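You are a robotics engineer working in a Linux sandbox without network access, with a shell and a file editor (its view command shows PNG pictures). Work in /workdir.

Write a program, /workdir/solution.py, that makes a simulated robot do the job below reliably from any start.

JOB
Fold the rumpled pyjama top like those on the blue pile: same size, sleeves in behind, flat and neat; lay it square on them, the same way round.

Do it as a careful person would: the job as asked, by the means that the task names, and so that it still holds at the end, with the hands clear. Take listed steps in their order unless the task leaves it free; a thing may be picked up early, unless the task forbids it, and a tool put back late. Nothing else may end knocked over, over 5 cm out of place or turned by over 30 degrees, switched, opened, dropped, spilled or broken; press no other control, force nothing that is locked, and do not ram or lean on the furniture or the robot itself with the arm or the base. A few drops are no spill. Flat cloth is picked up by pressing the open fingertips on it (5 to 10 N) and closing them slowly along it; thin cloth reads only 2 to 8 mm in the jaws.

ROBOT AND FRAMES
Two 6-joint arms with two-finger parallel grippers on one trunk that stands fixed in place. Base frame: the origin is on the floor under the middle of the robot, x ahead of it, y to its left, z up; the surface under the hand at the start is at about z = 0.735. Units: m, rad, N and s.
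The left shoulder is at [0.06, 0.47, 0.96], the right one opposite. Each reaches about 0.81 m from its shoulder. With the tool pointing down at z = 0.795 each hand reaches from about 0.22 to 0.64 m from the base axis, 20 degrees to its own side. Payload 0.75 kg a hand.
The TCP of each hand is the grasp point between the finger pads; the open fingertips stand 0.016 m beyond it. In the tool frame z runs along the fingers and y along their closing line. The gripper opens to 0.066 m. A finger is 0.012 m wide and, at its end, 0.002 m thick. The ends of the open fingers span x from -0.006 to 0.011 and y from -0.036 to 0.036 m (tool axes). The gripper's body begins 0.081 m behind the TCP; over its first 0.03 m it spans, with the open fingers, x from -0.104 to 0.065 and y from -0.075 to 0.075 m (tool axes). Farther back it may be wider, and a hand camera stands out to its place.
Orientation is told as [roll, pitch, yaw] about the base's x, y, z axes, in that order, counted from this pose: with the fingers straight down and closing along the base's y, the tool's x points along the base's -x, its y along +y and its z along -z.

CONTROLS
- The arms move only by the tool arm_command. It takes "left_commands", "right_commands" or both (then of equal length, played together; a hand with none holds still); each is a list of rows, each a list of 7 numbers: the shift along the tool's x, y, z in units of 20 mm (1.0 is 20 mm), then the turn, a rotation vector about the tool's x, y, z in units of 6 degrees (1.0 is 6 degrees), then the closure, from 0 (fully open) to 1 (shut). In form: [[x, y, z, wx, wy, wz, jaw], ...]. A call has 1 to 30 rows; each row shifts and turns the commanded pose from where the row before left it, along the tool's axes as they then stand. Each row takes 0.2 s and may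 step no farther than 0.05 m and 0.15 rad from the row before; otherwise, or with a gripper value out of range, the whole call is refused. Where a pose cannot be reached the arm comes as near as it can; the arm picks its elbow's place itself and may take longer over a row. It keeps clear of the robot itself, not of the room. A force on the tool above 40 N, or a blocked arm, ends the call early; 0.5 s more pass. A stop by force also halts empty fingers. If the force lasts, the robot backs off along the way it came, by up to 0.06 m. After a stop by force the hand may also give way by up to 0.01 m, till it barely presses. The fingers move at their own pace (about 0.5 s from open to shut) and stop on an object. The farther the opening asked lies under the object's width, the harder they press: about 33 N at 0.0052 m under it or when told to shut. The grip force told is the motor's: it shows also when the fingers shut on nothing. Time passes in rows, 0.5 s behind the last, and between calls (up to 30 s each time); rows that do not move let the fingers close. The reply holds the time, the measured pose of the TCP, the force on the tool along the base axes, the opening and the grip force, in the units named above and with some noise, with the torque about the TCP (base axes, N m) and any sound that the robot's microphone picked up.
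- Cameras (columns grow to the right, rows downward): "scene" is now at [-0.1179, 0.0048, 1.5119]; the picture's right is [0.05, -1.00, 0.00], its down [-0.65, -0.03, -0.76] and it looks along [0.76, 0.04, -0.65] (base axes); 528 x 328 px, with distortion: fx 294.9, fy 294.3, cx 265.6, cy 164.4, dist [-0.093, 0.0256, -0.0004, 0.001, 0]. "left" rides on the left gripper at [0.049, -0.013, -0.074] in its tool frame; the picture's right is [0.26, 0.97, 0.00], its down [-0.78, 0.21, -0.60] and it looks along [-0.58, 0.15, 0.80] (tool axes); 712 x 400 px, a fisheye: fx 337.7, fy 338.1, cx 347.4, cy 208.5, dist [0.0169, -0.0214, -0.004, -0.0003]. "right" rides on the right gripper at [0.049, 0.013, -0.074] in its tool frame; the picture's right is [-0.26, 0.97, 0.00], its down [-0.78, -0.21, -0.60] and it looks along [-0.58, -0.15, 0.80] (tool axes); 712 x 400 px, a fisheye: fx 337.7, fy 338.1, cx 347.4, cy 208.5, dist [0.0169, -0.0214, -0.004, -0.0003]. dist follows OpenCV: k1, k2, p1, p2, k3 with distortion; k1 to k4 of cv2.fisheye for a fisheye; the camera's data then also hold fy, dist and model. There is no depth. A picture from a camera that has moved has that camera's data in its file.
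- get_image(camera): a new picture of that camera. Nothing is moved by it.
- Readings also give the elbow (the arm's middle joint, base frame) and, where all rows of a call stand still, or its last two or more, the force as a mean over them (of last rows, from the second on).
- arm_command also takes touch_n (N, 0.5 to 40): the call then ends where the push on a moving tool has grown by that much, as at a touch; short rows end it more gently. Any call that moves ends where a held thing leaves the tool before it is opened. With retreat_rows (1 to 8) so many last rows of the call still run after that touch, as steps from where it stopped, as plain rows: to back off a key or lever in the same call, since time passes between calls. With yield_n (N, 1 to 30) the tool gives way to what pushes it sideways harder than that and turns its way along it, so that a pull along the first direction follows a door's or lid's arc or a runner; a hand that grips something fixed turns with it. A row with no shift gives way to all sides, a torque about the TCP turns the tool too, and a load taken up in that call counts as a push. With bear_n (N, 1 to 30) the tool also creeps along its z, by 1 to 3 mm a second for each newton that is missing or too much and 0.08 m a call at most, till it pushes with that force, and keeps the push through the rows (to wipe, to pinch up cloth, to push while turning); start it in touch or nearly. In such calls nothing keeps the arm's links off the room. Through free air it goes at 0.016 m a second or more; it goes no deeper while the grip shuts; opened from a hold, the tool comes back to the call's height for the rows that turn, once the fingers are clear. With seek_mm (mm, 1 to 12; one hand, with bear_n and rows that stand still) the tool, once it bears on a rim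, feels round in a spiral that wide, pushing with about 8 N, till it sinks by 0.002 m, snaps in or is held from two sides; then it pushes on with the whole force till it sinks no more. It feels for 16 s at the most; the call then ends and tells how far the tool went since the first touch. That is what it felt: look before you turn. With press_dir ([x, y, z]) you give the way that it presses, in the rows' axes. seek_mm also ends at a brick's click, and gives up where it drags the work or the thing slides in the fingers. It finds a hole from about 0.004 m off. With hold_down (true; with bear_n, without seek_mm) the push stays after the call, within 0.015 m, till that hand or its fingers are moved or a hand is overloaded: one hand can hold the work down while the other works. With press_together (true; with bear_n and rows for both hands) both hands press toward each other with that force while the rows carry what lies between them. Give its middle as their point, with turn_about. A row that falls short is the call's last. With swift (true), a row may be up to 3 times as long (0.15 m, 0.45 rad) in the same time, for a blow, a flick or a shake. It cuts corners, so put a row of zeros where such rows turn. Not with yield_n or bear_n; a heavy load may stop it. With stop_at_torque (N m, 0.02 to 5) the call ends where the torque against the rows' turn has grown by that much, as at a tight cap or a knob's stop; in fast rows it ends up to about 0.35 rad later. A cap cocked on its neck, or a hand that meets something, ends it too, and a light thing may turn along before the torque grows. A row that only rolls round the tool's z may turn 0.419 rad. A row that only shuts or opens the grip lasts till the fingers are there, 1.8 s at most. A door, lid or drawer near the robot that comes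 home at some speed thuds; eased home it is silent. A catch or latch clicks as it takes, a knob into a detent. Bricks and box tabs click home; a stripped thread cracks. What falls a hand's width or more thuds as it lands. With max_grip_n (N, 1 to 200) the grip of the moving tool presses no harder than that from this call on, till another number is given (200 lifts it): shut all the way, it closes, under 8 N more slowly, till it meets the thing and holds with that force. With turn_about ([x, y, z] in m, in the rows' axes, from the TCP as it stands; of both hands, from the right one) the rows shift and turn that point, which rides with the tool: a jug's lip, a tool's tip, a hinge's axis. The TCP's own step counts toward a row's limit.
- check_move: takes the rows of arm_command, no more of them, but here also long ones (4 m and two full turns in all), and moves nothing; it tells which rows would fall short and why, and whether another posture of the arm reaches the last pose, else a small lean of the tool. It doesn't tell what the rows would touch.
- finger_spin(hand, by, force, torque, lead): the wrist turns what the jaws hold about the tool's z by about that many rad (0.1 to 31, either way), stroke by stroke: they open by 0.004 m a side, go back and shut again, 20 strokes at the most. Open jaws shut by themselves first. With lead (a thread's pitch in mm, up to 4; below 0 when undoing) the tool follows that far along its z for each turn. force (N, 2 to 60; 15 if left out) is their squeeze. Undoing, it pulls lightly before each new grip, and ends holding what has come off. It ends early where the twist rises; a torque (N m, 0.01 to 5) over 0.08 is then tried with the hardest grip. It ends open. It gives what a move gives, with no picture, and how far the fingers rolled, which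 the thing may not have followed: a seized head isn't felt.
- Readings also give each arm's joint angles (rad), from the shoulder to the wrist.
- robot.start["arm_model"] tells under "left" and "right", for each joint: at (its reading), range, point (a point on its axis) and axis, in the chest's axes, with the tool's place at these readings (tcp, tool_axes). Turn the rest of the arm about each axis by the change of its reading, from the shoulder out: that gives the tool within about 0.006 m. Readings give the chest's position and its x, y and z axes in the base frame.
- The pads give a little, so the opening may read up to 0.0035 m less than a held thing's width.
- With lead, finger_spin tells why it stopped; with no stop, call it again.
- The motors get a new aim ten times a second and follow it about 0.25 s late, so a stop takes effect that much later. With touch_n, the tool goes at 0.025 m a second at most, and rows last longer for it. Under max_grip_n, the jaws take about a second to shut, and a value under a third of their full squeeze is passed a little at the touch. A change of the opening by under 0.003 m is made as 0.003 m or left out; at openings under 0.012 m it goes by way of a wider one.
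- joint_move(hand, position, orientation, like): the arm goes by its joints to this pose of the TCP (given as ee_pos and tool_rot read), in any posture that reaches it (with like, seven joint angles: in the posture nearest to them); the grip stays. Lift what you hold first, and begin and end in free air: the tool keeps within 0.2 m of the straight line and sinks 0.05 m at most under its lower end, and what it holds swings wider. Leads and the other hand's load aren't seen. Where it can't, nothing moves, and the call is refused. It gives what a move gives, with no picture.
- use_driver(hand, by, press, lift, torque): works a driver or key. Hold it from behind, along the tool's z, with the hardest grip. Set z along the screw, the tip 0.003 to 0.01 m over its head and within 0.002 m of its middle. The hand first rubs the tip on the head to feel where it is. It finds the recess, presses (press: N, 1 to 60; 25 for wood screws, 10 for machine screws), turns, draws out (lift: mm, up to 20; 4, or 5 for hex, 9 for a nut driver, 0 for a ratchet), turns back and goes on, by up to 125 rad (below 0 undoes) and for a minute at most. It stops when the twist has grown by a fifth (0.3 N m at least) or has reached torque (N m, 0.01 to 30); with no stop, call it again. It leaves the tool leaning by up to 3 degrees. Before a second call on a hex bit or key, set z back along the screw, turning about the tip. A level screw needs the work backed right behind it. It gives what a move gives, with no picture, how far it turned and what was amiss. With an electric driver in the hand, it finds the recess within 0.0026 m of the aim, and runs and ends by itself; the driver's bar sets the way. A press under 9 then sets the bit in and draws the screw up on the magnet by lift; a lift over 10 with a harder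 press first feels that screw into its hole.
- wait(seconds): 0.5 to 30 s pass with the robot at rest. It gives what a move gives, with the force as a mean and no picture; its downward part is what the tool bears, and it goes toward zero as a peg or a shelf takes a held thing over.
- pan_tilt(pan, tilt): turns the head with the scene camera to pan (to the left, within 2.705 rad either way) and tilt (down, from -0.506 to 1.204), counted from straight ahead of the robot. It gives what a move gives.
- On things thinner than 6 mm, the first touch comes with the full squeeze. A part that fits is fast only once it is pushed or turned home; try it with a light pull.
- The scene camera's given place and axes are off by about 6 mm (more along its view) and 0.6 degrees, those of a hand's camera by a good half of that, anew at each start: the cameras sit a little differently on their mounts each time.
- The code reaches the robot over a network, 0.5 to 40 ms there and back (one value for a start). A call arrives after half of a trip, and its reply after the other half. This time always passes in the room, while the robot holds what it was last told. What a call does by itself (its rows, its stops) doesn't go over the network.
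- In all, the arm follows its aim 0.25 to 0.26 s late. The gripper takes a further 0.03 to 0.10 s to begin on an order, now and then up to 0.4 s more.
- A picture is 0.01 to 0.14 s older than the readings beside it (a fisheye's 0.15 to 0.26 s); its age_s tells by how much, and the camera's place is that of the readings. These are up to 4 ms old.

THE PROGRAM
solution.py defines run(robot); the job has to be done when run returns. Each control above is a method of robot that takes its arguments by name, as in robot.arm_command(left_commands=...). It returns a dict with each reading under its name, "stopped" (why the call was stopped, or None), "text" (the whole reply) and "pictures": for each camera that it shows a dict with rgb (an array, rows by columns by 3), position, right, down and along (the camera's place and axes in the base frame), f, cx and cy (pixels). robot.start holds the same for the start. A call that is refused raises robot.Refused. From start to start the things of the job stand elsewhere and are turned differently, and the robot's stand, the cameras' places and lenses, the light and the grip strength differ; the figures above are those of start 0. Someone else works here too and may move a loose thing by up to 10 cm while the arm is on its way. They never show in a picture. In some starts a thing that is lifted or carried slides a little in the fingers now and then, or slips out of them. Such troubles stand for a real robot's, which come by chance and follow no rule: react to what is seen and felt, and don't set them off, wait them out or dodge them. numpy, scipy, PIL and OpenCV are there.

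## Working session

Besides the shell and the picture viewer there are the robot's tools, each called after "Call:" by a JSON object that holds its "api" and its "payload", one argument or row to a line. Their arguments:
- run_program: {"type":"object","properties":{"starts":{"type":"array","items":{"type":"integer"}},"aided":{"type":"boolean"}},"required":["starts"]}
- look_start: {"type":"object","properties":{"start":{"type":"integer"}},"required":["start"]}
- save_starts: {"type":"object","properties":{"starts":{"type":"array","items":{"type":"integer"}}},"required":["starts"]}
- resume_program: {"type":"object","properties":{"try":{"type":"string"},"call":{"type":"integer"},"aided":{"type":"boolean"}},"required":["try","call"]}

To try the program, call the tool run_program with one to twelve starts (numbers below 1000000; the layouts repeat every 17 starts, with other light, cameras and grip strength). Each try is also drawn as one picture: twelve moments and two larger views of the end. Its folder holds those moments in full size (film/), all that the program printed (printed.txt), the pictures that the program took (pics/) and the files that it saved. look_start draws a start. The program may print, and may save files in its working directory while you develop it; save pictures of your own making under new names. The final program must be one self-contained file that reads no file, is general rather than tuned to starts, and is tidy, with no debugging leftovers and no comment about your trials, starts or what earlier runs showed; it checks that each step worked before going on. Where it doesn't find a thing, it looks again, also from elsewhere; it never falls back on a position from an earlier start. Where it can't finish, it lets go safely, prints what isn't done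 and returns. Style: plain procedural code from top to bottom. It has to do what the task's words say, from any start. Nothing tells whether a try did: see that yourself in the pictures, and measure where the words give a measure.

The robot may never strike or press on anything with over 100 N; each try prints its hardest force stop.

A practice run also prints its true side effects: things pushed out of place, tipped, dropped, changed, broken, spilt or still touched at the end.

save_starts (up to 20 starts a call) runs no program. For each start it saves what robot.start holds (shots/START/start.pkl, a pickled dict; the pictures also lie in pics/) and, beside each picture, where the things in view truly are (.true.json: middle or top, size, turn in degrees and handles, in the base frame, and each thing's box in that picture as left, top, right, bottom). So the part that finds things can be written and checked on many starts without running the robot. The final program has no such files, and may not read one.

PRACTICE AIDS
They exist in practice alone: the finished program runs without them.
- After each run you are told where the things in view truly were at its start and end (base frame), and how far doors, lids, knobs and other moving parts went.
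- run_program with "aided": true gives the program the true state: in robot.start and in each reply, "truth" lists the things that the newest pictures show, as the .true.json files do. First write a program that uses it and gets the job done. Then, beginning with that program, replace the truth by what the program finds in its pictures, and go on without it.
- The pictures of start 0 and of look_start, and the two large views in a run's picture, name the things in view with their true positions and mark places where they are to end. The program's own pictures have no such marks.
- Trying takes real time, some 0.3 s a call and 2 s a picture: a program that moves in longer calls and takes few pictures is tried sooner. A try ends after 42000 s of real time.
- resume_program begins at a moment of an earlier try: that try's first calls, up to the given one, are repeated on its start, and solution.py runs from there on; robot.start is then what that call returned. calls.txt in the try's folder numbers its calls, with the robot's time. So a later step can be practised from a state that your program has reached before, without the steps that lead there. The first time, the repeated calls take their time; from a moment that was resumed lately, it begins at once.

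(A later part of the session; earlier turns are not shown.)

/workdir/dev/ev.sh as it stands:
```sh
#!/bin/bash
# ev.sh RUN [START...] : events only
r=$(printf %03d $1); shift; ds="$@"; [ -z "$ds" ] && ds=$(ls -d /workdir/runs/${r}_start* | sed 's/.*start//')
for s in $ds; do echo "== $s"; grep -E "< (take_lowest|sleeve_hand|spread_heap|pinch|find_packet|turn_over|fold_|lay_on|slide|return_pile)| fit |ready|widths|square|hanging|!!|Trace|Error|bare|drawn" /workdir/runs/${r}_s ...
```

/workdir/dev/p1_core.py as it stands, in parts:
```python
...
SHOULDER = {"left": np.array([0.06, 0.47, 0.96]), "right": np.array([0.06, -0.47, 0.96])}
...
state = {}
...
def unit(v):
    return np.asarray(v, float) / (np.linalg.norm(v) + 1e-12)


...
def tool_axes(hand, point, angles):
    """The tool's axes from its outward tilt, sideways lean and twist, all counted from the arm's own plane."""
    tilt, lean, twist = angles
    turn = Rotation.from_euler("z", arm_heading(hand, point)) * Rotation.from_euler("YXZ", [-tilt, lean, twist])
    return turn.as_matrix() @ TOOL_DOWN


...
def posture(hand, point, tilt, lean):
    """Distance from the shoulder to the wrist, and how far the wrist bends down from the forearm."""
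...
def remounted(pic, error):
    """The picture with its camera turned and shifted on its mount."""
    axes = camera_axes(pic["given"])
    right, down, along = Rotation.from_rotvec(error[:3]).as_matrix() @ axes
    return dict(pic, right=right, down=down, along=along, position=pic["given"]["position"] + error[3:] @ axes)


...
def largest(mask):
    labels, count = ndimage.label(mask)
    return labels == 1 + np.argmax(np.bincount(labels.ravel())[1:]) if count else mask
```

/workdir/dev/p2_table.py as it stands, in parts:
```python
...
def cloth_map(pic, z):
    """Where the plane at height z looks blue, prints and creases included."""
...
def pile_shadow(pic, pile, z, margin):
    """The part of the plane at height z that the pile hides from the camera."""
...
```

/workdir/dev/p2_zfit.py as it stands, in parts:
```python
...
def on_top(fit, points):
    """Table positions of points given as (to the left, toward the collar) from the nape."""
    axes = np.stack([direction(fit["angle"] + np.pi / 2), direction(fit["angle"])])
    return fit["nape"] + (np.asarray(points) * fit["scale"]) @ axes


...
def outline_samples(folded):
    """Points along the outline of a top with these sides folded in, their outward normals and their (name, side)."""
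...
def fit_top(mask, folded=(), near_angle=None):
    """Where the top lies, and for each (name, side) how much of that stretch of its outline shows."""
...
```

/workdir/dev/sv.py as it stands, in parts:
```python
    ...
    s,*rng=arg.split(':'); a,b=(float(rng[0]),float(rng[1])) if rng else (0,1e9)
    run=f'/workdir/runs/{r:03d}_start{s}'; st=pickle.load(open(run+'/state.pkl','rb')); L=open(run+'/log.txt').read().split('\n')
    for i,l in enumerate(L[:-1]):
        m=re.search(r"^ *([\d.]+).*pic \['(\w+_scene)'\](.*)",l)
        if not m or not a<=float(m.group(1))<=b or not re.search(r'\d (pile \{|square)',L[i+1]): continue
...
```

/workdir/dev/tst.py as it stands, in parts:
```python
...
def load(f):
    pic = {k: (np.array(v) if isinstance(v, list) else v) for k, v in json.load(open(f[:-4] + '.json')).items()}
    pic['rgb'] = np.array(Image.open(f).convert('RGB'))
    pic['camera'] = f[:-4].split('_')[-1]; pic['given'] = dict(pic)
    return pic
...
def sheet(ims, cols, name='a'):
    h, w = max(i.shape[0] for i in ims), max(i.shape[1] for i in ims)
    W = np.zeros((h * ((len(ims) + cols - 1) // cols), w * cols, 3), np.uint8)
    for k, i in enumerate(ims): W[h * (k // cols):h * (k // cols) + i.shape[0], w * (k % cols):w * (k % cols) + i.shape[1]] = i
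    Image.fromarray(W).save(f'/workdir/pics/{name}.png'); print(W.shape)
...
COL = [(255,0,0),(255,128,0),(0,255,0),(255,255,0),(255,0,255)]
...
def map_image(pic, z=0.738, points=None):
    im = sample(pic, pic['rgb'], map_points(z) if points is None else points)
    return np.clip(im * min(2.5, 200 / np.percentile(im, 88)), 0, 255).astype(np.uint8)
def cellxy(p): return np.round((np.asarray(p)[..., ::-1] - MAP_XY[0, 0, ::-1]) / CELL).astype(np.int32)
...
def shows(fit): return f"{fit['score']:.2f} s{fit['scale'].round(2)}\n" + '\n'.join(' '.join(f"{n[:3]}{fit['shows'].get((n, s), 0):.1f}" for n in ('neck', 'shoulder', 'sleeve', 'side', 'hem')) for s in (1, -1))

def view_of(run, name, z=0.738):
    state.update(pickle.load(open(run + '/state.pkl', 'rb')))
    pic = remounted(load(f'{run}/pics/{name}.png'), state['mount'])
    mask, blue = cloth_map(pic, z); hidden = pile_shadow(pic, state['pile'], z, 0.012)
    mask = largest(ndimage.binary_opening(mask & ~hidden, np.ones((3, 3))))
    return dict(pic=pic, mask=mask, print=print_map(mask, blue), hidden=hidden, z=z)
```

View /workdir/pics/a.png

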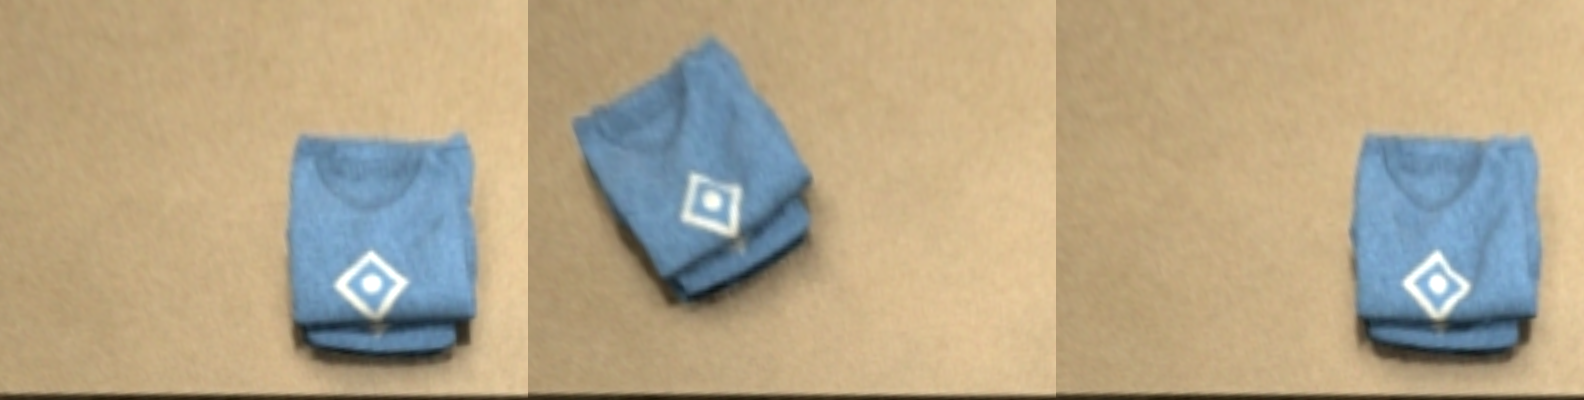

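View /workdir/runs/029_start10/film.png

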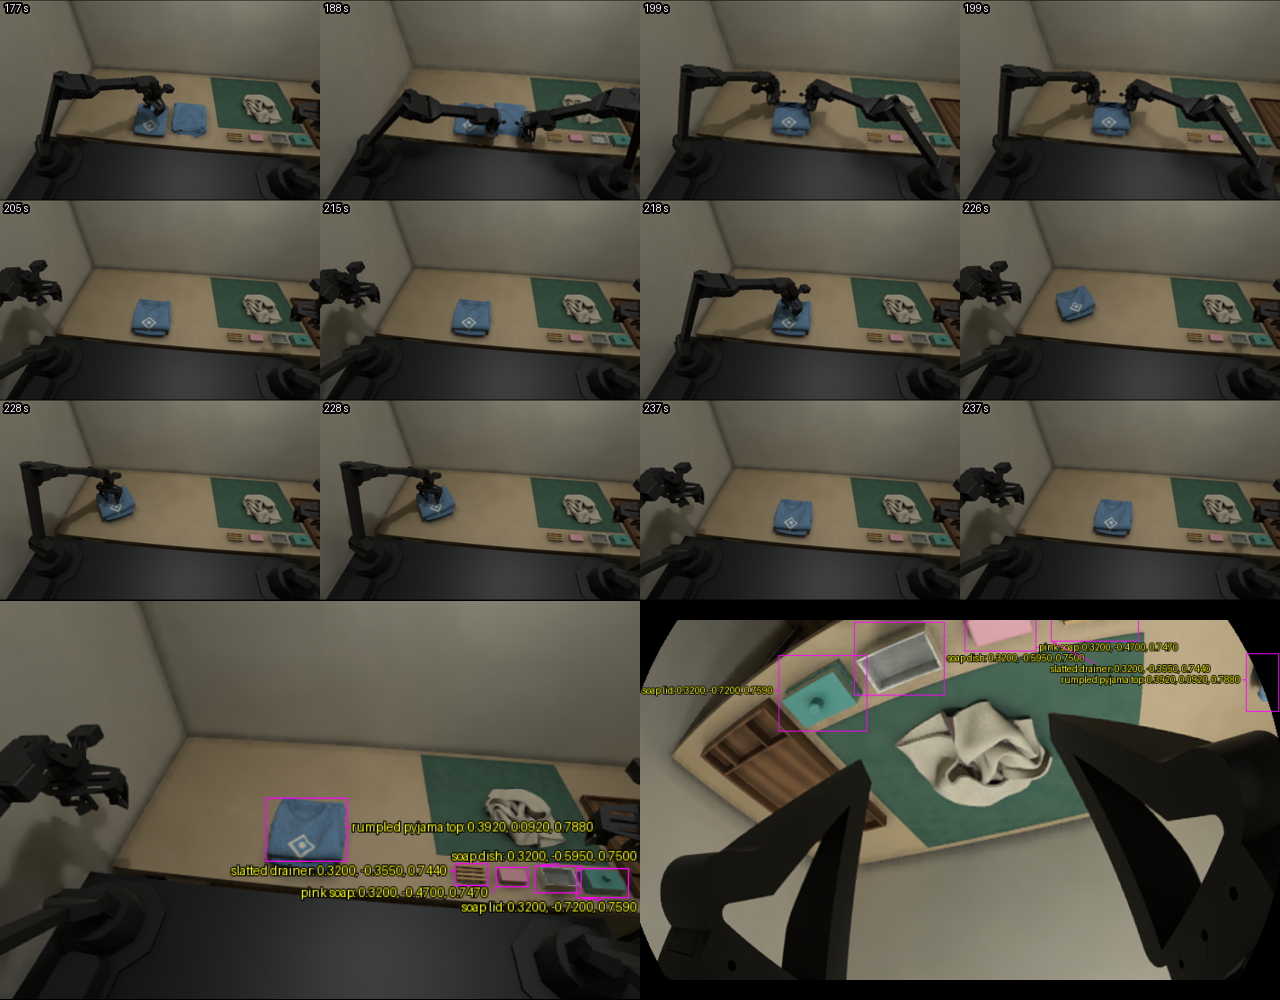

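```bash
cd /workdir/dev; ./ev.sh 28; cat air2.py; python3 air2.py 28 | head -50
```

```text
== 0
50 tl=None|58 spread_heap=F|100 tl=0.248|115 tl=0.428|118 hanging 0.38095238095238093 [0.455 -0.186] 315.37609215786546|125 !! stopped in row 2 (right hand): the force on the tool passed its limit at 41 N (the readings are from after the stop) (hand |130 fit 0.50 [0.409 -0.233] -67 [1.011 1.048] hem-1:0.0 hem1:0.0 sid-1:0.0 sid1:0.8 sle-1:0.2|130 ready F up F|148 !! right hand out of reach, approached as far as the arm can: row 17 (row 17: the arm would meet the robot's body; short by 0.|155 fit 0.77 [0.358 -0.226] -95 [1.016 0.972] hem-1:0.7 nec-1:0.9 sid-1:0.5|155 ready F up T|172 !! left hand out of reach, approached as far as the arm can: row 17 (row 17: the arm would meet the robot's body; short by 0.0|179 fit 0.95 [0.365 -0.252] -92 [1.015 1.002]|179 ready T up F|197 fit 0.96 [0.401 -0.245] -86 [0.992 1.007] hem1:0.9 nec1:0.9|197 widths [0.192 0.187 0.188 0.185 0.179]|211 drawn [0.006 0.111] {'left': array([0.478, -0.072]), 'right': array([0.345, -0.091])}|220 find_packet={centre:[0.418 -0.067], angle:-1.815, size:[0.222 0.197], fill:0.959}|225 bare 0 1844|233 find_packet={centre:[0.4 -0.142], angle:3.019, size:[0.235 0.189], fill:0.970}|236 bare 15 1809|245 find_packet={centre:[0.4 -0.142], angle:3.019, size:[0.235 0.19 ], fill:0.970}|252 !! right hand out of reach, approached as far as the arm can: row 5 (row 5: joint 6 at its end (1 is at the shoulder); short b|263 lay_on_pile=F|267 find_packet={centre:[0.425 -0.127], angle:2.443, size:[0.214 0.166], fill:0.823}|271 bare 0 1779|279 return_pile=T|
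== 13
24 tl=0.273|41 tl=0.432|43 hanging 0.2619047619047619 [0.428 -0.162] 314.42358412803355|61 tl=0.431|63 hanging 0.38095238095238093 [0.463 -0.143] 322.4487369033523|74 fit 0.40 [0.453 -0.243] -62 [1.014 0.976] hem-1:0.0 hem1:0.1 nec-1:0.7 sho-1:0.8 sid-1:0.0 sid1:0.8 sle-1:0.4 sle1:0.8|74 ready F up F|100 fit 0.74 [0.362 -0.263] -97 [1.009 1.003] sid-1:0.4 sle1:0.8|100 ready F up T|116 !! left hand out of reach, approached as far as the arm can: row 17 (row 17: the arm would meet the robot's body; short by 0.0|121 fit 0.77 [0.364 -0.273] -93 [1.015 1.012] sid-1:0.6 sle1:0.8|121 ready F up F|137 !! left hand out of reach, approached as far as the arm can: row 17 (row 17: the arm would meet the robot's body; short by 0.0|143 fit 0.78 [0.36 -0.276] -89 [1. 1.012] hem-1:0.9 sid1:0.0 sle1:0.9|143 return_pile=T|
== 2
33 tl=0.217|49 tl=0.402|51 hanging 0.4380952380952381 [0.46 -0.187] 315.3185483851577|62 fit 0.50 [0.453 -0.183] -62 [1.018 1.015] hem-1:0.0 hem1:0.0 sid-1:0.0 sid1:0.8 sle-1:0.3|62 ready F up F|87 fit 0.62 [0.379 -0.2 ] -93 [1.018 0.955] hem-1:0.0 hem1:0.3 sid-1:0.4|87 ready F up T|103 !! left hand out of reach, approached as far as the arm can: row 17 (row 17: the arm would meet the robot's body; short by 0.0|109 fit 0.75 [0.376 -0.229] -91 [1.019 0.99 ] sid1:0.0 sle1:0.9|145 tl=0.314|183 tl=None|191 spread_heap=F|196 return_pile=T|
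== 4
24 tl=0.254|41 tl=0.452|44 hanging 0.32857142857142857 [0.422 -0.194] 306.6694013394141|55 fit 0.62 [0.518 -0.209] -64 [1.009 0.964] hem-1:0.0 hem1:0.4 nec-1:0.9 sid-1:0.1 sle-1:0.8|55 ready F up F|79 fit 0.85 [0.427 -0.236] -90 [1.018 0.98 ] sho-1:0.8|79 ready T up T|102 fit 0.93 [0.443 -0.256] -86 [1.007 0.998] sid1:0.9|102 ready T up F|123 fit 0.79 [0.434 -0.243] -88 [0.994 0.987] hem1:0.8 nec-1:0.7 sid1:0.7|123 widths [0.199 0.188 0.186 0.178 0.168]|136 !! left hand out of reach, approached as far as the arm can: row 13 (row 13: the arm would meet the other arm; short by 0.02 m|136 drawn [0.012 0.12 ] {'left': array([0.507, -0.055]), 'right': array([0.383, -0.069])}|140 !! stopped in row 1 (right hand): the force on the tool passed its limit at 40 N (the readings are from after the stop) (hand |141 !! stopped in row 2 (right hand): the arm was blocked (hand on the other arm); the commanded pose is now the measured one|145 find_packet={centre:[0.447 -0.021], angle:-1.411, size:[0.204 0.187], fill:0.978}|150 bare 0 1968|159 find_packet={centre:[0.462 -0.141], angle:3.159, size:[0.215 0.192], fill:0.986}|162 bare 0 1999|171 find_packet={centre:[0.462 -0.141], angle:3.159, size:[0.215 0.192], fill:0.986}|197 square [0.364 0.121] [0.37 0.105] 0.0|200 bare 7 1595|210 bare 302 1637|212 slide=F|216 bare 292 1662|218 slide=F|222 bare 292 1708|223 slide=F|225 return_pile=F|
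== 5
25 tl=0.248|51 tl=0.441|54 hanging 0.30952380952380953 [0.467 -0.177] 315.0139447365044|59 !! right hand out of reach, approached as far as the arm can: row 21 (row 21: the arm would meet the robot's body; short by 0.0|65 fit 0.57 [0.45 -0.319] -63 [1.017 1.015] hem-1:0.0 hem1:0.0 sid-1:0.1 sid1:0.9 sle-1:0.5|65 ready F up F|82 !! left hand out of reach, approached as far as the arm can: row 17 (row 17: the arm would meet the robot's body; short by 0.01|88 fit 0.78 [0.365 -0.294] -96 [1.01 0.984] sid-1:0.5|88 ready F up T|104 !! left hand out of reach, approached as far as the arm can: row 17 (row 17: the arm would meet the robot's body; short by 0.0|110 fit 0.81 [0.378 -0.283] -88 [1.018 1.005] sid1:0.1|148 tl=0.305|163 tl=0.363|177 tl=0.389|180 hanging 0.24761904761904763 [0.433 0.157] 87.75346501124238|219 tl=None|227 spread_heap=F|231 return_pile=T|
== 7
24 tl=0.225|65 tl=None|72 spread_heap=F|98 tl=0.315|118 tl=0.462|121 hanging 0.3476190476190476 [0.442 0.091] 38.92526133739123|134 spread_heap=F|139 return_pile=T|
# air2.py RUN : every air grasp: true lowest corner, estimates, TCP at closing
exec(open('/workdir/dev/tst.py').read())
F=lambda s: np.array([float(x) for x in re.findall(r'-?\d+\.?\d*',s)])
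mm=lambda v: 'None' if v is None else '('+' '.join(f'{x*1000:.0f}' for x in v)+')'
for run in sorted(glob.glob(f'/workdir/runs/{int(sys.argv[1]):03d}_start*')):
    if len(sys.argv)>2 and run.split('start')[-1] not in sys.argv[2:]: continue
    print('==',run.split('/')[-1]); est=[]; T=None; pics=[]
    for l in open(run+'/log.txt'):
        m=re.search(r"pic \['(\d+)_(\w+)'\](.*)",l)
        if m:
            n=F(m.group(3).split('pile')[0])
            if len(n)>=15: T=n[:15].reshape(5,3)
            if m.group(2)!='scene': pics.append(m.group(1))
        m=re.search(r'< lowest_from_hand \((\w+), \[[^\]]*\], \[([^\]]*)\].*-> (.*)',l)
        if m:
            hand=m.group(1)[0]
            if not est: est.append(F(m.group(2)))
            est.append(None if 'None' in m.group(3) else F(m.group(3))); low=T[T[:,2].argmin()]
        m=re.search(r'#\d+ 1  ([lr])\[([^\]]*)\] e.* w(-?[\d.]+)',l)
        if m and len(est)>=3 and m.group(1)==hand and float(m.group(3))<30:
            print(l.split()[0],hand,','.join(pics[-2:]),'true',mm(low),'est',*[mm(None if e is None else e-low) for e in est],'tcp',mm(F(m.group(2))-low),'w',m.group(3)); est=[]
== 028_start0
25.8 r 017,019 true (453 30 1118) est (-34 2 16) (11 5 1) (14 5 3) tcp (20 13 20) w 0.0
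37.1 r 031,033 true (446 26 1115) est (-27 1 16) (10 3 2) (13 3 3) tcp (18 13 26) w 0.3
48.0 r 045,047 true (447 27 1114) est (-28 1 17) (9 3 2) (14 3 4) tcp (20 11 35) w 0.6
89.4 r 074,076 true (442 -3 1140) est (-22 -3 -2) (1 -4 -3) (3 -4 -2) tcp (12 2 17) w 0.6
100.0 r 088,090 true (439 -3 1138) est (-19 -7 -2) (0 -7 -2) (4 -7 -2) tcp (12 0 19) w 1.0
115.5 l 106,108 true (382 -116 1057) est (37 12 -48) (-3 20 4) (-6 20 4) tcp (-2 10 17) w 1.9
== 028_start13
24.6 r 017,019 true (424 -2 1108) est (2 12 0) (-21 11 -5) (-22 11 -3) tcp (-17 19 11) w 1.6
41.4 l 038,040 true (333 -44 1056) est (84 3 -79) (28 7 1) (11 8 1) tcp (16 1 22) w 1.8
61.1 r 063,065 true (375 -20 1049) est (43 14 -21) (-9 15 2) (-15 15 4) tcp (-12 21 27) w 2.2
== 028_start2
24.1 r 017,019 true (432 -9 1157) est (-13 2 10) (14 2 7) (15 2 9) tcp (20 7 35) w 0.3
33.7 r 030,032 true (429 -12 1157) est (-10 -1 9) (8 -2 8) (12 -2 9) tcp (20 2 42) w 1.8
49.0 l 047,049 true (385 -132 1079) est (32 0 -33) (13 5 13) (4 7 9) tcp (7 -2 22) w 1.5
145.2 r 116,118 true (500 39 1052) est (-75 28 -36) (-64 29 6) (-71 28 8) tcp (-65 37 18) w 2.1
158.8 l 132,134 true (438 -65 1169) est (-16 -2 -53) (78 -13 6) (67 -12 11) tcp (73 -19 39) w 0.0
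170.1 l 146,148 true (420 -56 1163) est (1 -12 -48) (56 -19 12) (95 -24 22) tcp (103 -35 35) w 0.0
181.2 l 160,162 true (426 -61 1164) est (-5 -10 -49) (49 -17 11) (101 -24 20) tcp (99 -22 50) w 0.0
== 028_start4
24.9 r 017,019 true (436 15 1117) est (-15 10 8) (-15 10 16) (-17 10 9) tcp (-11 18 24) w 1.0
41.5 l 038,040 true (367 -35 1039) est (52 -4 -43) (-12 1 -4) (-12 1 -3) tcp (-10 -8 19) w 1.6
== 028_start5
25.0 r 017,019 true (398 0 1120) est (22 2 -24) (-4 1 20) (-13 1 15) tcp (-9 11 33) w 1.5
39.5 l 035,037 true (406 -131 1042) est (13 -10 -14) (21 -12 -1) (21 -12 2) tcp (29 -20 11) w 0.0
51.5 l 049,051 true (404 -126 1043) est (15 -4 -11) (15 -4 1) (12 -3 2) tcp (17 -11 19) w 1.8
148.0 l 118,120 true (500 -102 1095) est (-77 80 -5) (-61 79 -9) (-57 79 -14) tcp (-51 71 0) w 2.2
163.0 r 136,138 true (467 83 1115) est (-40 -98 -37) (-63 -97 8) (-72 -97 3) tcp (-64 -89 18) w 3.5
177.5 l 154,156 true (356 -67 1089) est (71 3 -67) (22 9 -1) (11 10 0) tcp (15 1 13) w 1.1
196.1 r 175,177 true (432 68 1047) est (-6 -13 -79) None None tcp (-1 -4 -55) w 0.0
206.8 r 188,190 true (421 46 1044) est (5 5 -89) None None tcp (9 11 -61) w 0.0
217.4 r 201,203 true (419 46 1044) est (7 4 -88) None None tcp (10 11 -52) w 0.0
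== 028_start7
24.4 r 017,019 true (425 6 1150) est (-8 7 14) (-27 6 5) (-28 6 3) tcp (-23 16 26) w 2.9
38.2 l 032,034 true (437 -81 1047) est (-17 -17 34) (69 -33 -59) None tcp (75 -38 -47) w 0.0
50.0 l 046,048 true (439 -80 1049) est (-19 -32 31) (95 -56 -70) None tcp (93 -51 -50) w 0.0
62.3 l 060,062 true (439 -81 1050) est (-19 -33 30) (105 -60 -73) None tcp (96 -48 -40) w 0.0
98.5 r 089,091 true (370 66 1051) est (55 12 -40) (-26 0 4) (-26 0 8) tcp (-21 9 28) w 2.3
118.8 l 110,112 true (342 -51 1038) est (74 -14 -61) (39 -10 -25) (40 -10 -17) tcp (44 -18 3) w 1.4
```

```bash
cd /workdir/dev; cat > fits.py <<'E'
# fits.py RUN START:t0:t1 ... : surveys with the fit drawn (folded from env FOLD or guessed from the log)
exec(open('/workdir/dev/tst.py').read())
def note(*a): pass
ims=[]; r=int(sys.argv[1])
for arg in sys.argv[2:]:
    s,*rng=arg.split(':'); a,b=(float(rng[0]),float(rng[1])) if rng else (0,1e9)
    run=f'/workdir/runs/{r:03d}_start{s}'; L=open(run+'/log.txt').read().split('\n'); name=None; n=0
    for i,l in enumerate(L[:-1]):
        m=re.search(r"^ *([\d.]+).*pic \['(\w+_scene)'\](.*)",l)
        if m: name=m.group(2); t=float(m.group(1)); nums=[float(x) for x in re.findall(r'-?\d+\.?\d*',m.group(3).split('pile')[0])]
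        m=re.search(r"^ *[\d.]+ +\d+ pile .*array\(\[(.*)\]\).*float64\((.*)\)",l)
        if m: pile=dict(centre=np.array([float(x) for x in m.group(1).split(',')]),angle=float(m.group(2)))
        if '< spread_heap' in l: n=0
        if '< turn_over' in l and 'True' in l[-8:]: n=1
        if not re.search(r'^ *[\d.]+ +\d+ fit ',l) or not a<=t<=b: continue
        folded=(-1,1) if 'widths' in L[i+1] else (-1,) if n else ()
        state.update(pickle.load(open(run+'/state.pkl','rb'))); state.update(pile=pile,stacked=False)
        pic=remounted(load(f'{run}/pics/{name}.png'),state['mount']); z=0.738
        mask,blue=cloth_map(pic,z); mask=largest(ndimage.binary_opening(mask&~pile_shadow(pic,pile,z,0.012),np.ones((3,3))))
        fit=fit_top(mask,folded,-np.pi/2+0.3*(not n))
        im=map_image(pic); P,_,_=outline_samples(folded)
        for q in cellxy(on_top(fit,fit.get('points',P))): im[q[1],q[0]]=(255,0,0)
        if len(nums)>=15:
            for k,q in enumerate(np.array(nums[:15]).reshape(5,3)): cv2.circle(im,tuple(int(v) for v in cellxy(q[:2])),2,COL[k],-1)
        im=np.ascontiguousarray(im[::-1,::-1][70:355,200:520])
        for k,x in enumerate((f'{s} t{t:.0f} '+shows(fit)).split('\n')): cv2.putText(im,x,(3,11+12*k),0,0.38,(0,0,0))
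        ims.append(im)
sheet(ims,int(os.environ.get('COLS',5)))
E
python3 fits.py 28 0:125:185 13 2 5 4:50:105
```

```text
(1140, 1600, 3)
```

View /workdir/pics/a.png

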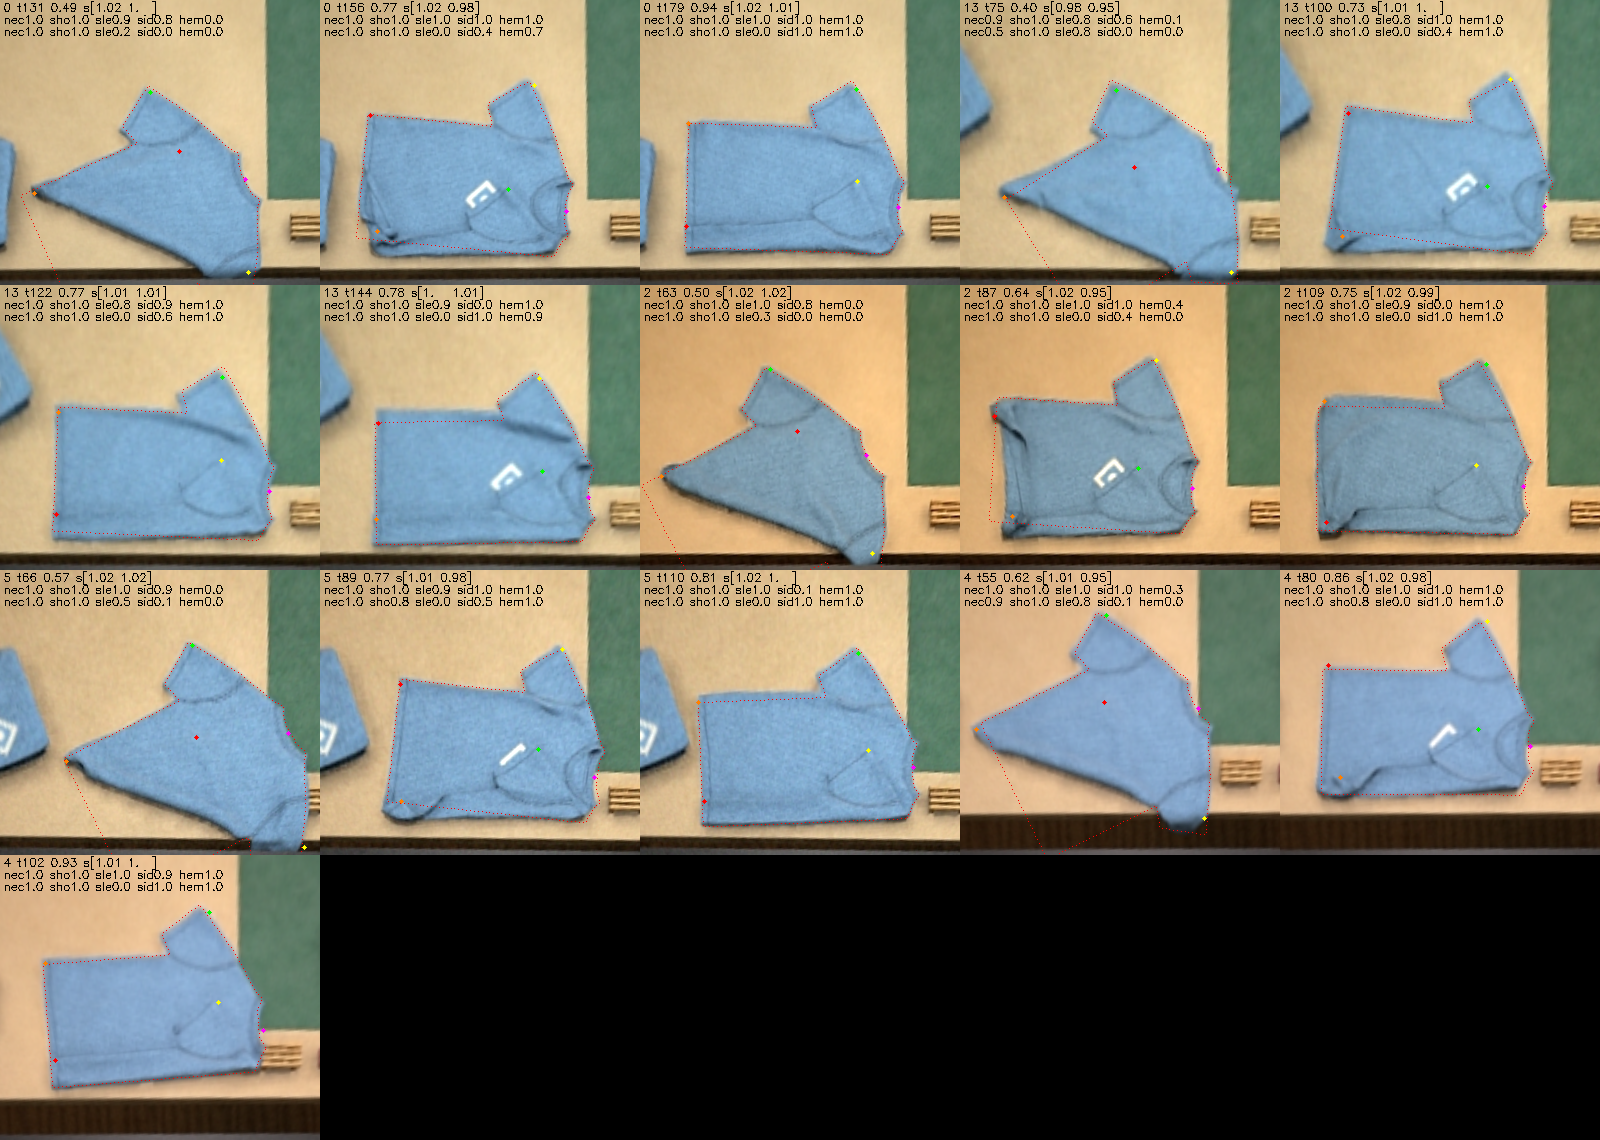

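```bash
cd /workdir/dev; awk '$1>=244 && $1<=264' ../runs/028_start0/log.txt | cut -c1-330; awk '$1>=172 && $1<=226' ../runs/028_start4/log.txt | grep -v pic | cut -c1-260 | head -40
```

```text
 245.1  2036   #176 11  l[0.239 0.493 1.023] e[-1. -7. -7.] F[ 6. -2. -0.] w65.9 q4=-0.0 r[ 0.237 -0.501  1.025] e[-3. -1. -5.] F[ 4.  0. -1.] w65.9 q4=-0.0
 245.1  2036   #177 pic ['196_scene'] [[0.323, -0.082, 0.743], [0.318, -0.171, 0.748], [0.394, -0.116, 0.752], [0.366, -0.192, 0.74]] [0.286, -0.137, 0.737] 0.29 pile
 245.1  2037 pile {'score': np.float32(1.12716), 'centre': array([0.376, 0.108]), 'angle': np.float64(0.0)}
 245.1  2037 < find_packet (<(380, 581)>, 3.019) -> {centre:[ 0.4   -0.142], angle:3.019, size:[0.235 0.19 ], fill:0.970}
 249.6  2040   #178 17  l[ 0.304 -0.064  0.788] e[-4. -4. -7.] F[ 3. -6.  4.] w60.2 q4=-0.2 r[ 0.294 -0.205  0.79 ] e[ 0. -7. -5.] F[1. 1. 4.] w60.2 q4=-0.4
 249.6  2040   #179 pic ['198_left'] [[0.323, -0.082, 0.743], [0.318, -0.171, 0.748], [0.394, -0.116, 0.752], [0.366, -0.192, 0.74]] [0.286, -0.137, 0.737] 0.29
 249.6  2040 < find_again (<pic>, {pic:<pic>, mask:<(380, 581)>, print:<(380, 581)>, hidden:<(380, 581)>, z:0.743}, [ 0.312 -0.063]) -> [-0.004 -0.003]
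 249.6  2041   #180 pic ['199_right'] [[0.323, -0.082, 0.743], [0.318, -0.171, 0.748], [0.394, -0.116, 0.752], [0.366, -0.192, 0.74]] [0.286, -0.137, 0.737] 0.29
 249.6  2041 < find_again (<pic>, {pic:<pic>, mask:<(380, 581)>, print:<(380, 581)>, hidden:<(380, 581)>, z:0.743}, [ 0.298 -0.196]) -> [ 0.    -0.012]
 250.5  2045   #181 1  l[ 0.303 -0.064  0.772] e[-5. -5. -7.] F[ 2. -6.  4.] w60.2 q4=-0.2 r[ 0.291 -0.209  0.772] e[-2. -5. -5.] F[-1.  2.  4.] w60.2 q4=-0.5
 252.1  2066   #182 12  l[ 0.303 -0.062  0.76 ] e[ -5.  -3. -12.] F[-12.  27.  13.] w60.5 q4=-0.2 r[ 0.292 -0.213  0.76 ] e[ -0.  -9. -10.] F[-7. -6. 12.] w60.2 q4=-0.5 !! right hand out of reach, approached as far as the arm can: row 5 (row 5: joint 6 at its end (1 is at the shoulder); short by 0.0 m and 0.0 rad)
 252.1  2066 < pinch ({left:{spot:[ 0.307 -0.065], yaw:1.449, lean:[ 0.258 -0.032], out:[-0.993  0.122], dip:0.260, cost:0.000, inner:[ 0.342 -0.067], offset:[-0.004 -0.00 -> True
 252.1  2067   #183 pic ['202_scene'] [[0.323, -0.082, 0.743], [0.318, -0.173, 0.742], [0.394, -0.117, 0.752], [0.367, -0.193, 0.74]] [0.287, -0.137, 0.737] 0.29 pile (0.393, 0.105, 0.766, -3.0) (0.403, 0.105, 0.745, -5.0)
 252.1  2068   #184 pic ['203_left'] [[0.323, -0.082, 0.743], [0.318, -0.173, 0.742], [0.394, -0.117, 0.752], [0.367, -0.193, 0.74]] [0.287, -0.137, 0.737] 0.29
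 252.1  2070   #185 pic ['204_right'] [[0.323, -0.082, 0.743], [0.318, -0.173, 0.742], [0.394, -0.117, 0.752], [0.367, -0.193, 0.74]] [0.287, -0.137, 0.737] 0.29
 254.8  2100   #186 10  l[ 0.378 -0.067  1.002] e[ -1.   1. -29.] F[ 3. -6. -5.] w3.2 q4=-0.3 r[ 0.368 -0.221  1.024] e[ -3.   2. -10.] F[ 0.  1. -6.] w0.0 q4=-0.2
 260.3  2150   #187 25  l[ 0.414 -0.125  0.837] e[0. 4. 2.] F[-15.  24.   2.] w2.9 q4=-0.0 r[ 0.239 -0.5    1.032] e[-1.  0.  2.] F[8. 0. 4.] w65.9 q4=0.0
 262.8  2168   #188 1  l[ 0.415 -0.126  0.836] e[1. 3. 1.] F[ 0. -2.  1.] w65.9 q4=-0.0
 263.9  2176   #189 3  l[ 0.416 -0.126  0.922] e[  2.   3. -33.] F[-1.  4. -8.] w65.9 q4=-0.0
 263.9  2176 < lay_on_pile ({pic:<pic>, mask:<(380, 581)>, print:<(380, 581)>, hidden:<(380, 581)>, z:0.743}, {centre:[ 0.4   -0.142], angle:3.019, size:[0.235 0.19 ], fill:0.97 -> False
 175.8  1339   #116 17  l[ 0.355 -0.071  0.787] e[-7. -4. -8.] F[ 1. -1.  4.] w59.6 q4=-0.2 r[ 0.374 -0.223  0.791] e[ 1. -8. -4.] F[3. 3. 5.] w60.0 q4=-0.3
 176.9  1349   #119 2  l[ 0.368 -0.065  0.769] e[ -9.  -2. -11.] F[-12.  20.   4.] w59.6 q4=-0.2 r[ 0.363 -0.212  0.77 ] e[ -4. -13.  -7.] F[-4. -5.  5.] w60.0 q4=-0.4
 177.6  1354   #120 1  l[ 0.371 -0.069  0.769] e[ -8.  -3. -11.] F[-12.  23.   2.] w59.6 q4=-0.2 r[ 0.365 -0.207  0.768] e[ -5. -13.  -9.] F[-8. -9.  3.] w60.0 q4=-0.4
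 181.1  1391   #121 12  l[ 0.382 -0.076  0.757] e[  3. -10. -16.] F[-3.  6. 12.] w7.0 q4=-0.2 r[ 0.371 -0.203  0.753] e[  1.  -9. -15.] F[-7. -5. 18.] w2.4 q4=-0.4
 181.1  1391 < pinch ({left:{spot:[ 0.386 -0.08 ], yaw:1.528, lean:[ 0.256 -0.111], out:[-0.999  0.043], dip:0.260, cost:0.014, inner:[ 0.396 -0.072], offset:[ 0.008 -0.00 -> True
 183.5  1418   #125 9  l[ 0.454 -0.077  0.969] e[ -1.  -6. -44.] F[-0. -2. -6.] w5.0 q4=-0.6 r[ 0.454 -0.209  1.004] e[  3.  -7. -14.] F[-9. -6. -7.] w2.4 q4=-0.2
 186.5  1441   #126 12  l[0.338 0.172 1.008] e[  4. -11. -12.] F[ 10. -12.   1.] w5.0 q4=0.0 r[0.319 0.032 1.012] e[10. -6. -8.] F[-12. -23. -11.] w2.2 q4=0.0
 189.7  1488   #128 13  l[0.48  0.174 0.808] e[-7. -9. -5.] F[-13.   6.   4.] w5.0 q4=0.0 r[0.46  0.029 0.806] e[ 1. -7. -5.] F[2. 5. 4.] w2.4 q4=0.0
 190.5  1501   #129 1  l[0.488 0.179 0.811] e[ -5. -13.  -7.] F[-15.   5.   1.] w5.0 q4=0.0 r[0.461 0.032 0.807] e[  3. -10. -10.] F[-18. -20.   1.] w2.4 q4=0.0
 192.2  1519   #131 5  l[0.53  0.185 0.808] e[ -3.  -7. -10.] F[-17.   9.   0.] w16.0 q4=0.0 r[0.5   0.031 0.807] e[  2. -12.  -9.] F[3. 5. 4.] w16.4 q4=0.0
 193.3  1528   #132 3  l[0.53  0.186 0.884] e[ -3.  -6. -34.] F[-1.  1. -7.] w16.0 q4=0.0 r[0.502 0.028 0.87 ] e[  4. -15. -46.] F[-2. -2. -8.] w16.4 q4=0.0
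 197.0  1531   #133 15  l[0.246 0.492 1.024] e[ 6. -8. -6.] F[ 9. -1.  5.] w66.0 q4=-0.0 r[ 0.244 -0.499  1.037] e[4. 1. 7.] F[7. 0. 1.] w65.6 q4=-0.0
 197.0  1531 square [0.364 0.121] [0.37  0.105] 0.0
 197.0  1532 pile {'score': np.float32(1.208612), 'centre': array([0.412, 0.112]), 'angle': np.float64(0.0)}
 200.4  1536   #136 12  l[0.416 0.105 0.816] e[ 2. -6. -2.] F[ 3. -2.  4.] w66.0 q4=0.0
 200.4  1537 bare 7 1595
 205.2  1626   #138 21  l[0.453 0.37  0.801] e[  5. -20. -17.] F[  8. -10.  14.] w66.0 q4=0.0
 206.3  1650   #139 3  l[0.445 0.381 0.885] e[ -8.  11. -25.] F[-0.  1. -7.] w66.0 q4=0.0
 206.3  1650 < slide (left, {score:1.209, centre:[0.412 0.112], angle:0.000}, 0.790, {score:1.241, centre:[0.444 0.376], angle:-0.288}) -> True
 208.5  1653   #140 7  l[0.24  0.507 1.026] e[ 0.  7. -4.] F[8. 1. 3.] w66.0 q4=-0.0 r[ 0.244 -0.5    1.037] e[ 4. -0.  7.] F[6. 1. 1.] w65.6 q4=-0.0
 208.5  1654 pile {'score': np.float32(1.0205884), 'centre': array([0.436, 0.384]), 'angle': np.float64(-0.6806784082777879)}
 210.9  1659   #142 8  l[0.434 0.393 0.815] e[-4. 11. -3.] F[ 2. -1.  5.] w66.0 q4=-0.0
 210.9  1661 bare 302 1637
 212.2  1686   #144 3  l[0.431 0.394 0.906] e[ -7.  12. -22.] F[-1.  1. -7.] w66.0 q4=-0.0
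 212.2  1686 < slide (left, {score:1.021, centre:[0.436 0.384], angle:-0.681}, 0.790, {score:1.241, centre:[0.444 0.376], angle:-0.288}) -> False
 213.9  1689   #145 6  l[0.242 0.508 1.028] e[ 2.  8. -2.] F[8. 1. 4.] w66.0 q4=-0.0 r[ 0.244 -0.5    1.037] e[ 4. -0.  7.] F[ 5.  0. -0.] w65.6 q4=-0.0
 213.9  1690 pile {'score': np.float32(0.67656827), 'centre': array([0.424, 0.376]), 'angle': np.float64(-0.41887902047863834)}
 213.9  1691 pile {'score': np.float32(0.6967264), 'centre': array([0.444, 0.372]), 'angle': np.float64(1.1344640137963147)}
 216.8  1696   #147 8  l[0.435 0.394 0.816] e[-3. 11. -2.] F[ 3. -1.  4.] w66.0 q4=-0.0
 216.8  1698 bare 292 1662
 218.0  1714   #149 3  l[0.431 0.395 0.904] e[ -7.  12. -24.] F[ 1.  1. -7.] w66.0 q4=-0.0
 218.0  1714 < slide (left, {score:1.021, centre:[0.436 0.384], angle:-0.681}, 0.790, {score:1.241, centre:[0.444 0.376], angle:-0.288}) -> False
 219.7  1717   #150 6  l[0.243 0.51  1.028] e[ 3. 10. -2.] F[7. 2. 4.] w66.0 q4=-0.0 r[ 0.244 -0.5    1.037] e[ 4. -0.  7.] F[ 7.  1. -1.] w65.6 q4=-0.0
 219.7  1718 pile {'score': np.float32(0.6684607), 'centre': array([0.424, 0.376]), 'angle': np.float64(-0.41887902047863834)}
 219.7  1718 pile {'score': np.float32(0.6958568), 'centre': array([0.44 , 0.364]), 'angle': np.float64(1.1344640137963147)}
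 222.6  1723   #152 8  l[0.435 0.393 0.813] e[-3. 10. -5.] F[ 2. -1.  6.] w66.0 q4=-0.0
 222.6  1724 bare 292 1708
 223.9  1740   #154 3  l[0.432 0.394 0.906] e[ -6.  11. -22.] F[-0.  1. -7.] w66.0 q4=-0.0
 223.9  1740 < slide (left, {score:1.021, centre:[0.436 0.384], angle:-0.681}, 0.790, {score:1.241, centre:[0.444 0.376], angle:-0.288}) -> False
 225.6  1742   #155 6  l[0.243 0.507 1.027] e[ 3.  7. -3.] F[7. 0. 4.] w66.0 q4=-0.0 r[ 0.244 -0.5    1.037] e[ 4. -0.  7.] F[ 6.  0. -1.] w65.6 q4=-0.0
```

```bash
cd /workdir/dev; grep -h -B3 "find_packet" ../runs/02[678]_start*/log.txt | grep -E "pic|find_packet" | sed -E 's/pile.*//' | cut -c1-220; grep -h -E "pinch|w[0-9]\.[0-9] " ../runs/027_start10/log.txt | cut -c1-200 | head; python3 - <<'E'
exec(open('/workdir/dev/tst.py').read())
rng=np.random.default_rng(0)
for _ in range(6):
    h='right'; p=np.array([0.3,-0.2,0.76])+rng.uniform(-0.05,0.15,3)*[1,1,1]; a=np.array([rng.uniform(-.2,.5),rng.uniform(-.4,.4),rng.uniform(-2,2)])
    R=tool_axes(h,p,a); sh=SHOULDER[h]
    w = p - 0.2 * R[:, 2] - sh; d = np.linalg.norm(w); el = np.arcsin(w[2] / d); al = np.arccos(d / 0.606)
    u = w[:2] / np.linalg.norm(w[:2]); elbow = sh + 0.306 * np.append(u * np.cos(el + al), np.sin(el + al))
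    fore = unit(w + sh - elbow); n = np.array([-u[1], u[0], 0]); dn = np.cross(n, fore); t = R[:, 2]
    q4 = np.arctan2(t @ np.cross(fore, dn), t @ dn); n2 = Rotation.from_rotvec(q4 * fore).apply(n)
    q6 = np.arctan2(np.cross(n2, R[:, 1]) @ t, n2 @ R[:, 1])
    s,b=posture(h,p,a[0],a[1])
    out=np.hypot(*(p-sh)[:2])
    print(a, 'q6+twist',round(q6+a[2],3),'bend',round(b,2), round(np.arctan2(np.sin(a[1])*np.cos(b),np.sin(b)),3), round(0.2*np.sin(a[1])/out,3))
E
```

```text
 155.8   168   #23 pic ['123_scene'] [[0.31, -0.153, 0.747], [0.396, -0.147, 0.746], [0.332, -0.056, 0.756], [0.412, -0.081, 0.74]] [0.352, -0.164, 0.737] 0.28 
 155.8   168 < find_packet (<(380, 581)>, -1.590) -> {centre:[ 0.368 -0.06 ], angle:-1.590, size:[0.207 0.203], fill:0.975}
 180.2   261   #36 pic ['138_scene'] [[0.328, -0.059, 0.747], [0.331, -0.144, 0.746], [0.425, -0.085, 0.753], [0.395, -0.163, 0.74]] [0.316, -0.1, 0.737] 0.28 
 180.2   262 < find_packet (<(380, 581)>, 3.142) -> {centre:[ 0.426 -0.111], angle:3.072, size:[0.222 0.192], fill:0.979}
 181.9   213   #3 pic ['144_scene'] [[0.328, -0.059, 0.747], [0.331, -0.144, 0.746], [0.425, -0.085, 0.753], [0.395, -0.163, 0.74]] [0.316, -0.1, 0.737] 0.28 
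 181.9   213 < find_packet (<(380, 581)>, 3.142) -> {centre:[ 0.425 -0.111], angle:3.072, size:[0.222 0.192], fill:0.979}
 220.8  1917   #165 pic ['184_scene'] [[0.34, -0.132, 0.743], [0.428, -0.15, 0.752], [0.388, -0.067, 0.747], [0.457, -0.106, 0.74]] [0.39, -0.176, 0.737] 0.29 
 220.8  1917 < find_packet (<(380, 581)>, -1.501) -> {centre:[ 0.418 -0.067], angle:-1.815, size:[0.222 0.197], fill:0.959}
 233.8  2022   #171 pic ['190_scene'] [[0.323, -0.082, 0.743], [0.318, -0.171, 0.748], [0.394, -0.116, 0.752], [0.366, -0.192, 0.74]] [0.286, -0.137, 0.737] 0.29 
 233.8  2022 < find_packet (<(380, 581)>, 3.142) -> {centre:[ 0.4   -0.142], angle:3.019, size:[0.235 0.189], fill:0.970}
 245.1  2036   #177 pic ['196_scene'] [[0.323, -0.082, 0.743], [0.318, -0.171, 0.748], [0.394, -0.116, 0.752], [0.366, -0.192, 0.74]] [0.286, -0.137, 0.737] 0.29 
 245.1  2037 < find_packet (<(380, 581)>, 3.019) -> {centre:[ 0.4   -0.142], angle:3.019, size:[0.235 0.19 ], fill:0.970}
 267.8  2185   #191 pic ['211_scene'] [[0.408, -0.128, 0.809], [0.397, -0.007, 0.737], [0.369, -0.074, 0.747], [0.41, -0.085, 0.749]] [0.423, -0.063, 0.808] 0.19 
 267.8  2185 < find_packet (<(380, 581)>, 3.019) -> {centre:[ 0.425 -0.127], angle:2.443, size:[0.214 0.166], fill:0.823}
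 145.7  1207   #103 pic ['119_scene'] [[0.401, -0.137, 0.743], [0.464, -0.123, 0.742], [0.45, -0.079, 0.749], [0.499, -0.039, 0.74]] [0.453, -0.129, 0.737] 0.27 
 145.7  1207 < find_packet (<(380, 581)>, -1.534) -> {centre:[ 0.447 -0.021], angle:-1.411, size:[0.204 0.187], fill:0.978}
 159.8  1321   #109 pic ['126_scene'] [[0.362, -0.08, 0.742], [0.365, -0.156, 0.739], [0.41, -0.145, 0.747], [0.444, -0.199, 0.74]] [0.36, -0.136, 0.737] 0.27 
 159.8  1322 < find_packet (<(380, 581)>, 3.142) -> {centre:[ 0.462 -0.141], angle:3.159, size:[0.215 0.192], fill:0.986}
 171.3  1334   #115 pic ['133_scene'] [[0.362, -0.08, 0.742], [0.365, -0.156, 0.739], [0.41, -0.145, 0.747], [0.444, -0.199, 0.74]] [0.36, -0.136, 0.737] 0.27 
 171.3  1334 < find_packet (<(380, 581)>, 3.159) -> {centre:[ 0.462 -0.141], angle:3.159, size:[0.215 0.192], fill:0.986}
 190.4   246   #8 12  l[ 0.337 -0.018  0.756] e[14.  0. -4.] F[-4.  9. 12.] w7.0 q4=-0.3 r[ 0.338 -0.193  0.754] e[ 9. -3. -6.] F[-4. -5. 17.] w7.9 q4=-0.5
 190.4   246 < pinch ({left:{spot:[ 0.341 -0.021], yaw:1.501, lean:[ 0.259 -0.018], out:[-0.998  0.07 ], dip:0.260, cost:0.000, inner:[ 0.366 -0.032], offset:[-0.001  0.01 -> True
 192.8   272   #12 9  l[ 0.421 -0.021  0.991] e[  6.  -1. -32.] F[-1.  1. -8.] w4.1 q4=-0.3 r[ 0.42  -0.198  1.006] e[  2.  -0. -19.] F[-1. -1. -8.] w7.1 q4=-0.2
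 195.6   291   #13 11  l[0.29  0.195 1.017] e[  7.  -4. -10.] F[  7. -10.   1.] w4.1 q4=-0.0 r[0.288 0.01  1.021] e[ 4. -6. -5.] F[-10. -22. -10.] w7.1 q4=-0.0
 199.0   324   #17 14  l[0.45  0.201 0.816] e[2. 1. 3.] F[-12.   7.   3.] w4.1 q4=-0.0 r[0.45  0.012 0.813] e[ 3. -3.  1.] F[-0.  0.  4.] w7.2 q4=-0.0
[-0.188  0.251  1.651] q6+twist -0.268 bend 0.94 0.179 0.118
[ 0.455  0.253 -1.989] q6+twist -0.778 bend 0.35 0.603 0.104
[-0.077  0.291  0.166] q6+twist -0.258 bend 1.12 0.139 0.134
[-0.113  0.136  0.589] q6+twist -0.199 bend 0.77 0.141 0.069
[0.487 0.148 0.602] q6+twist -0.403 bend 0.5 0.262 0.069
[ 0.305  0.02  -0.759] q6+twist -0.089 bend 0.3 0.066 0.009
```

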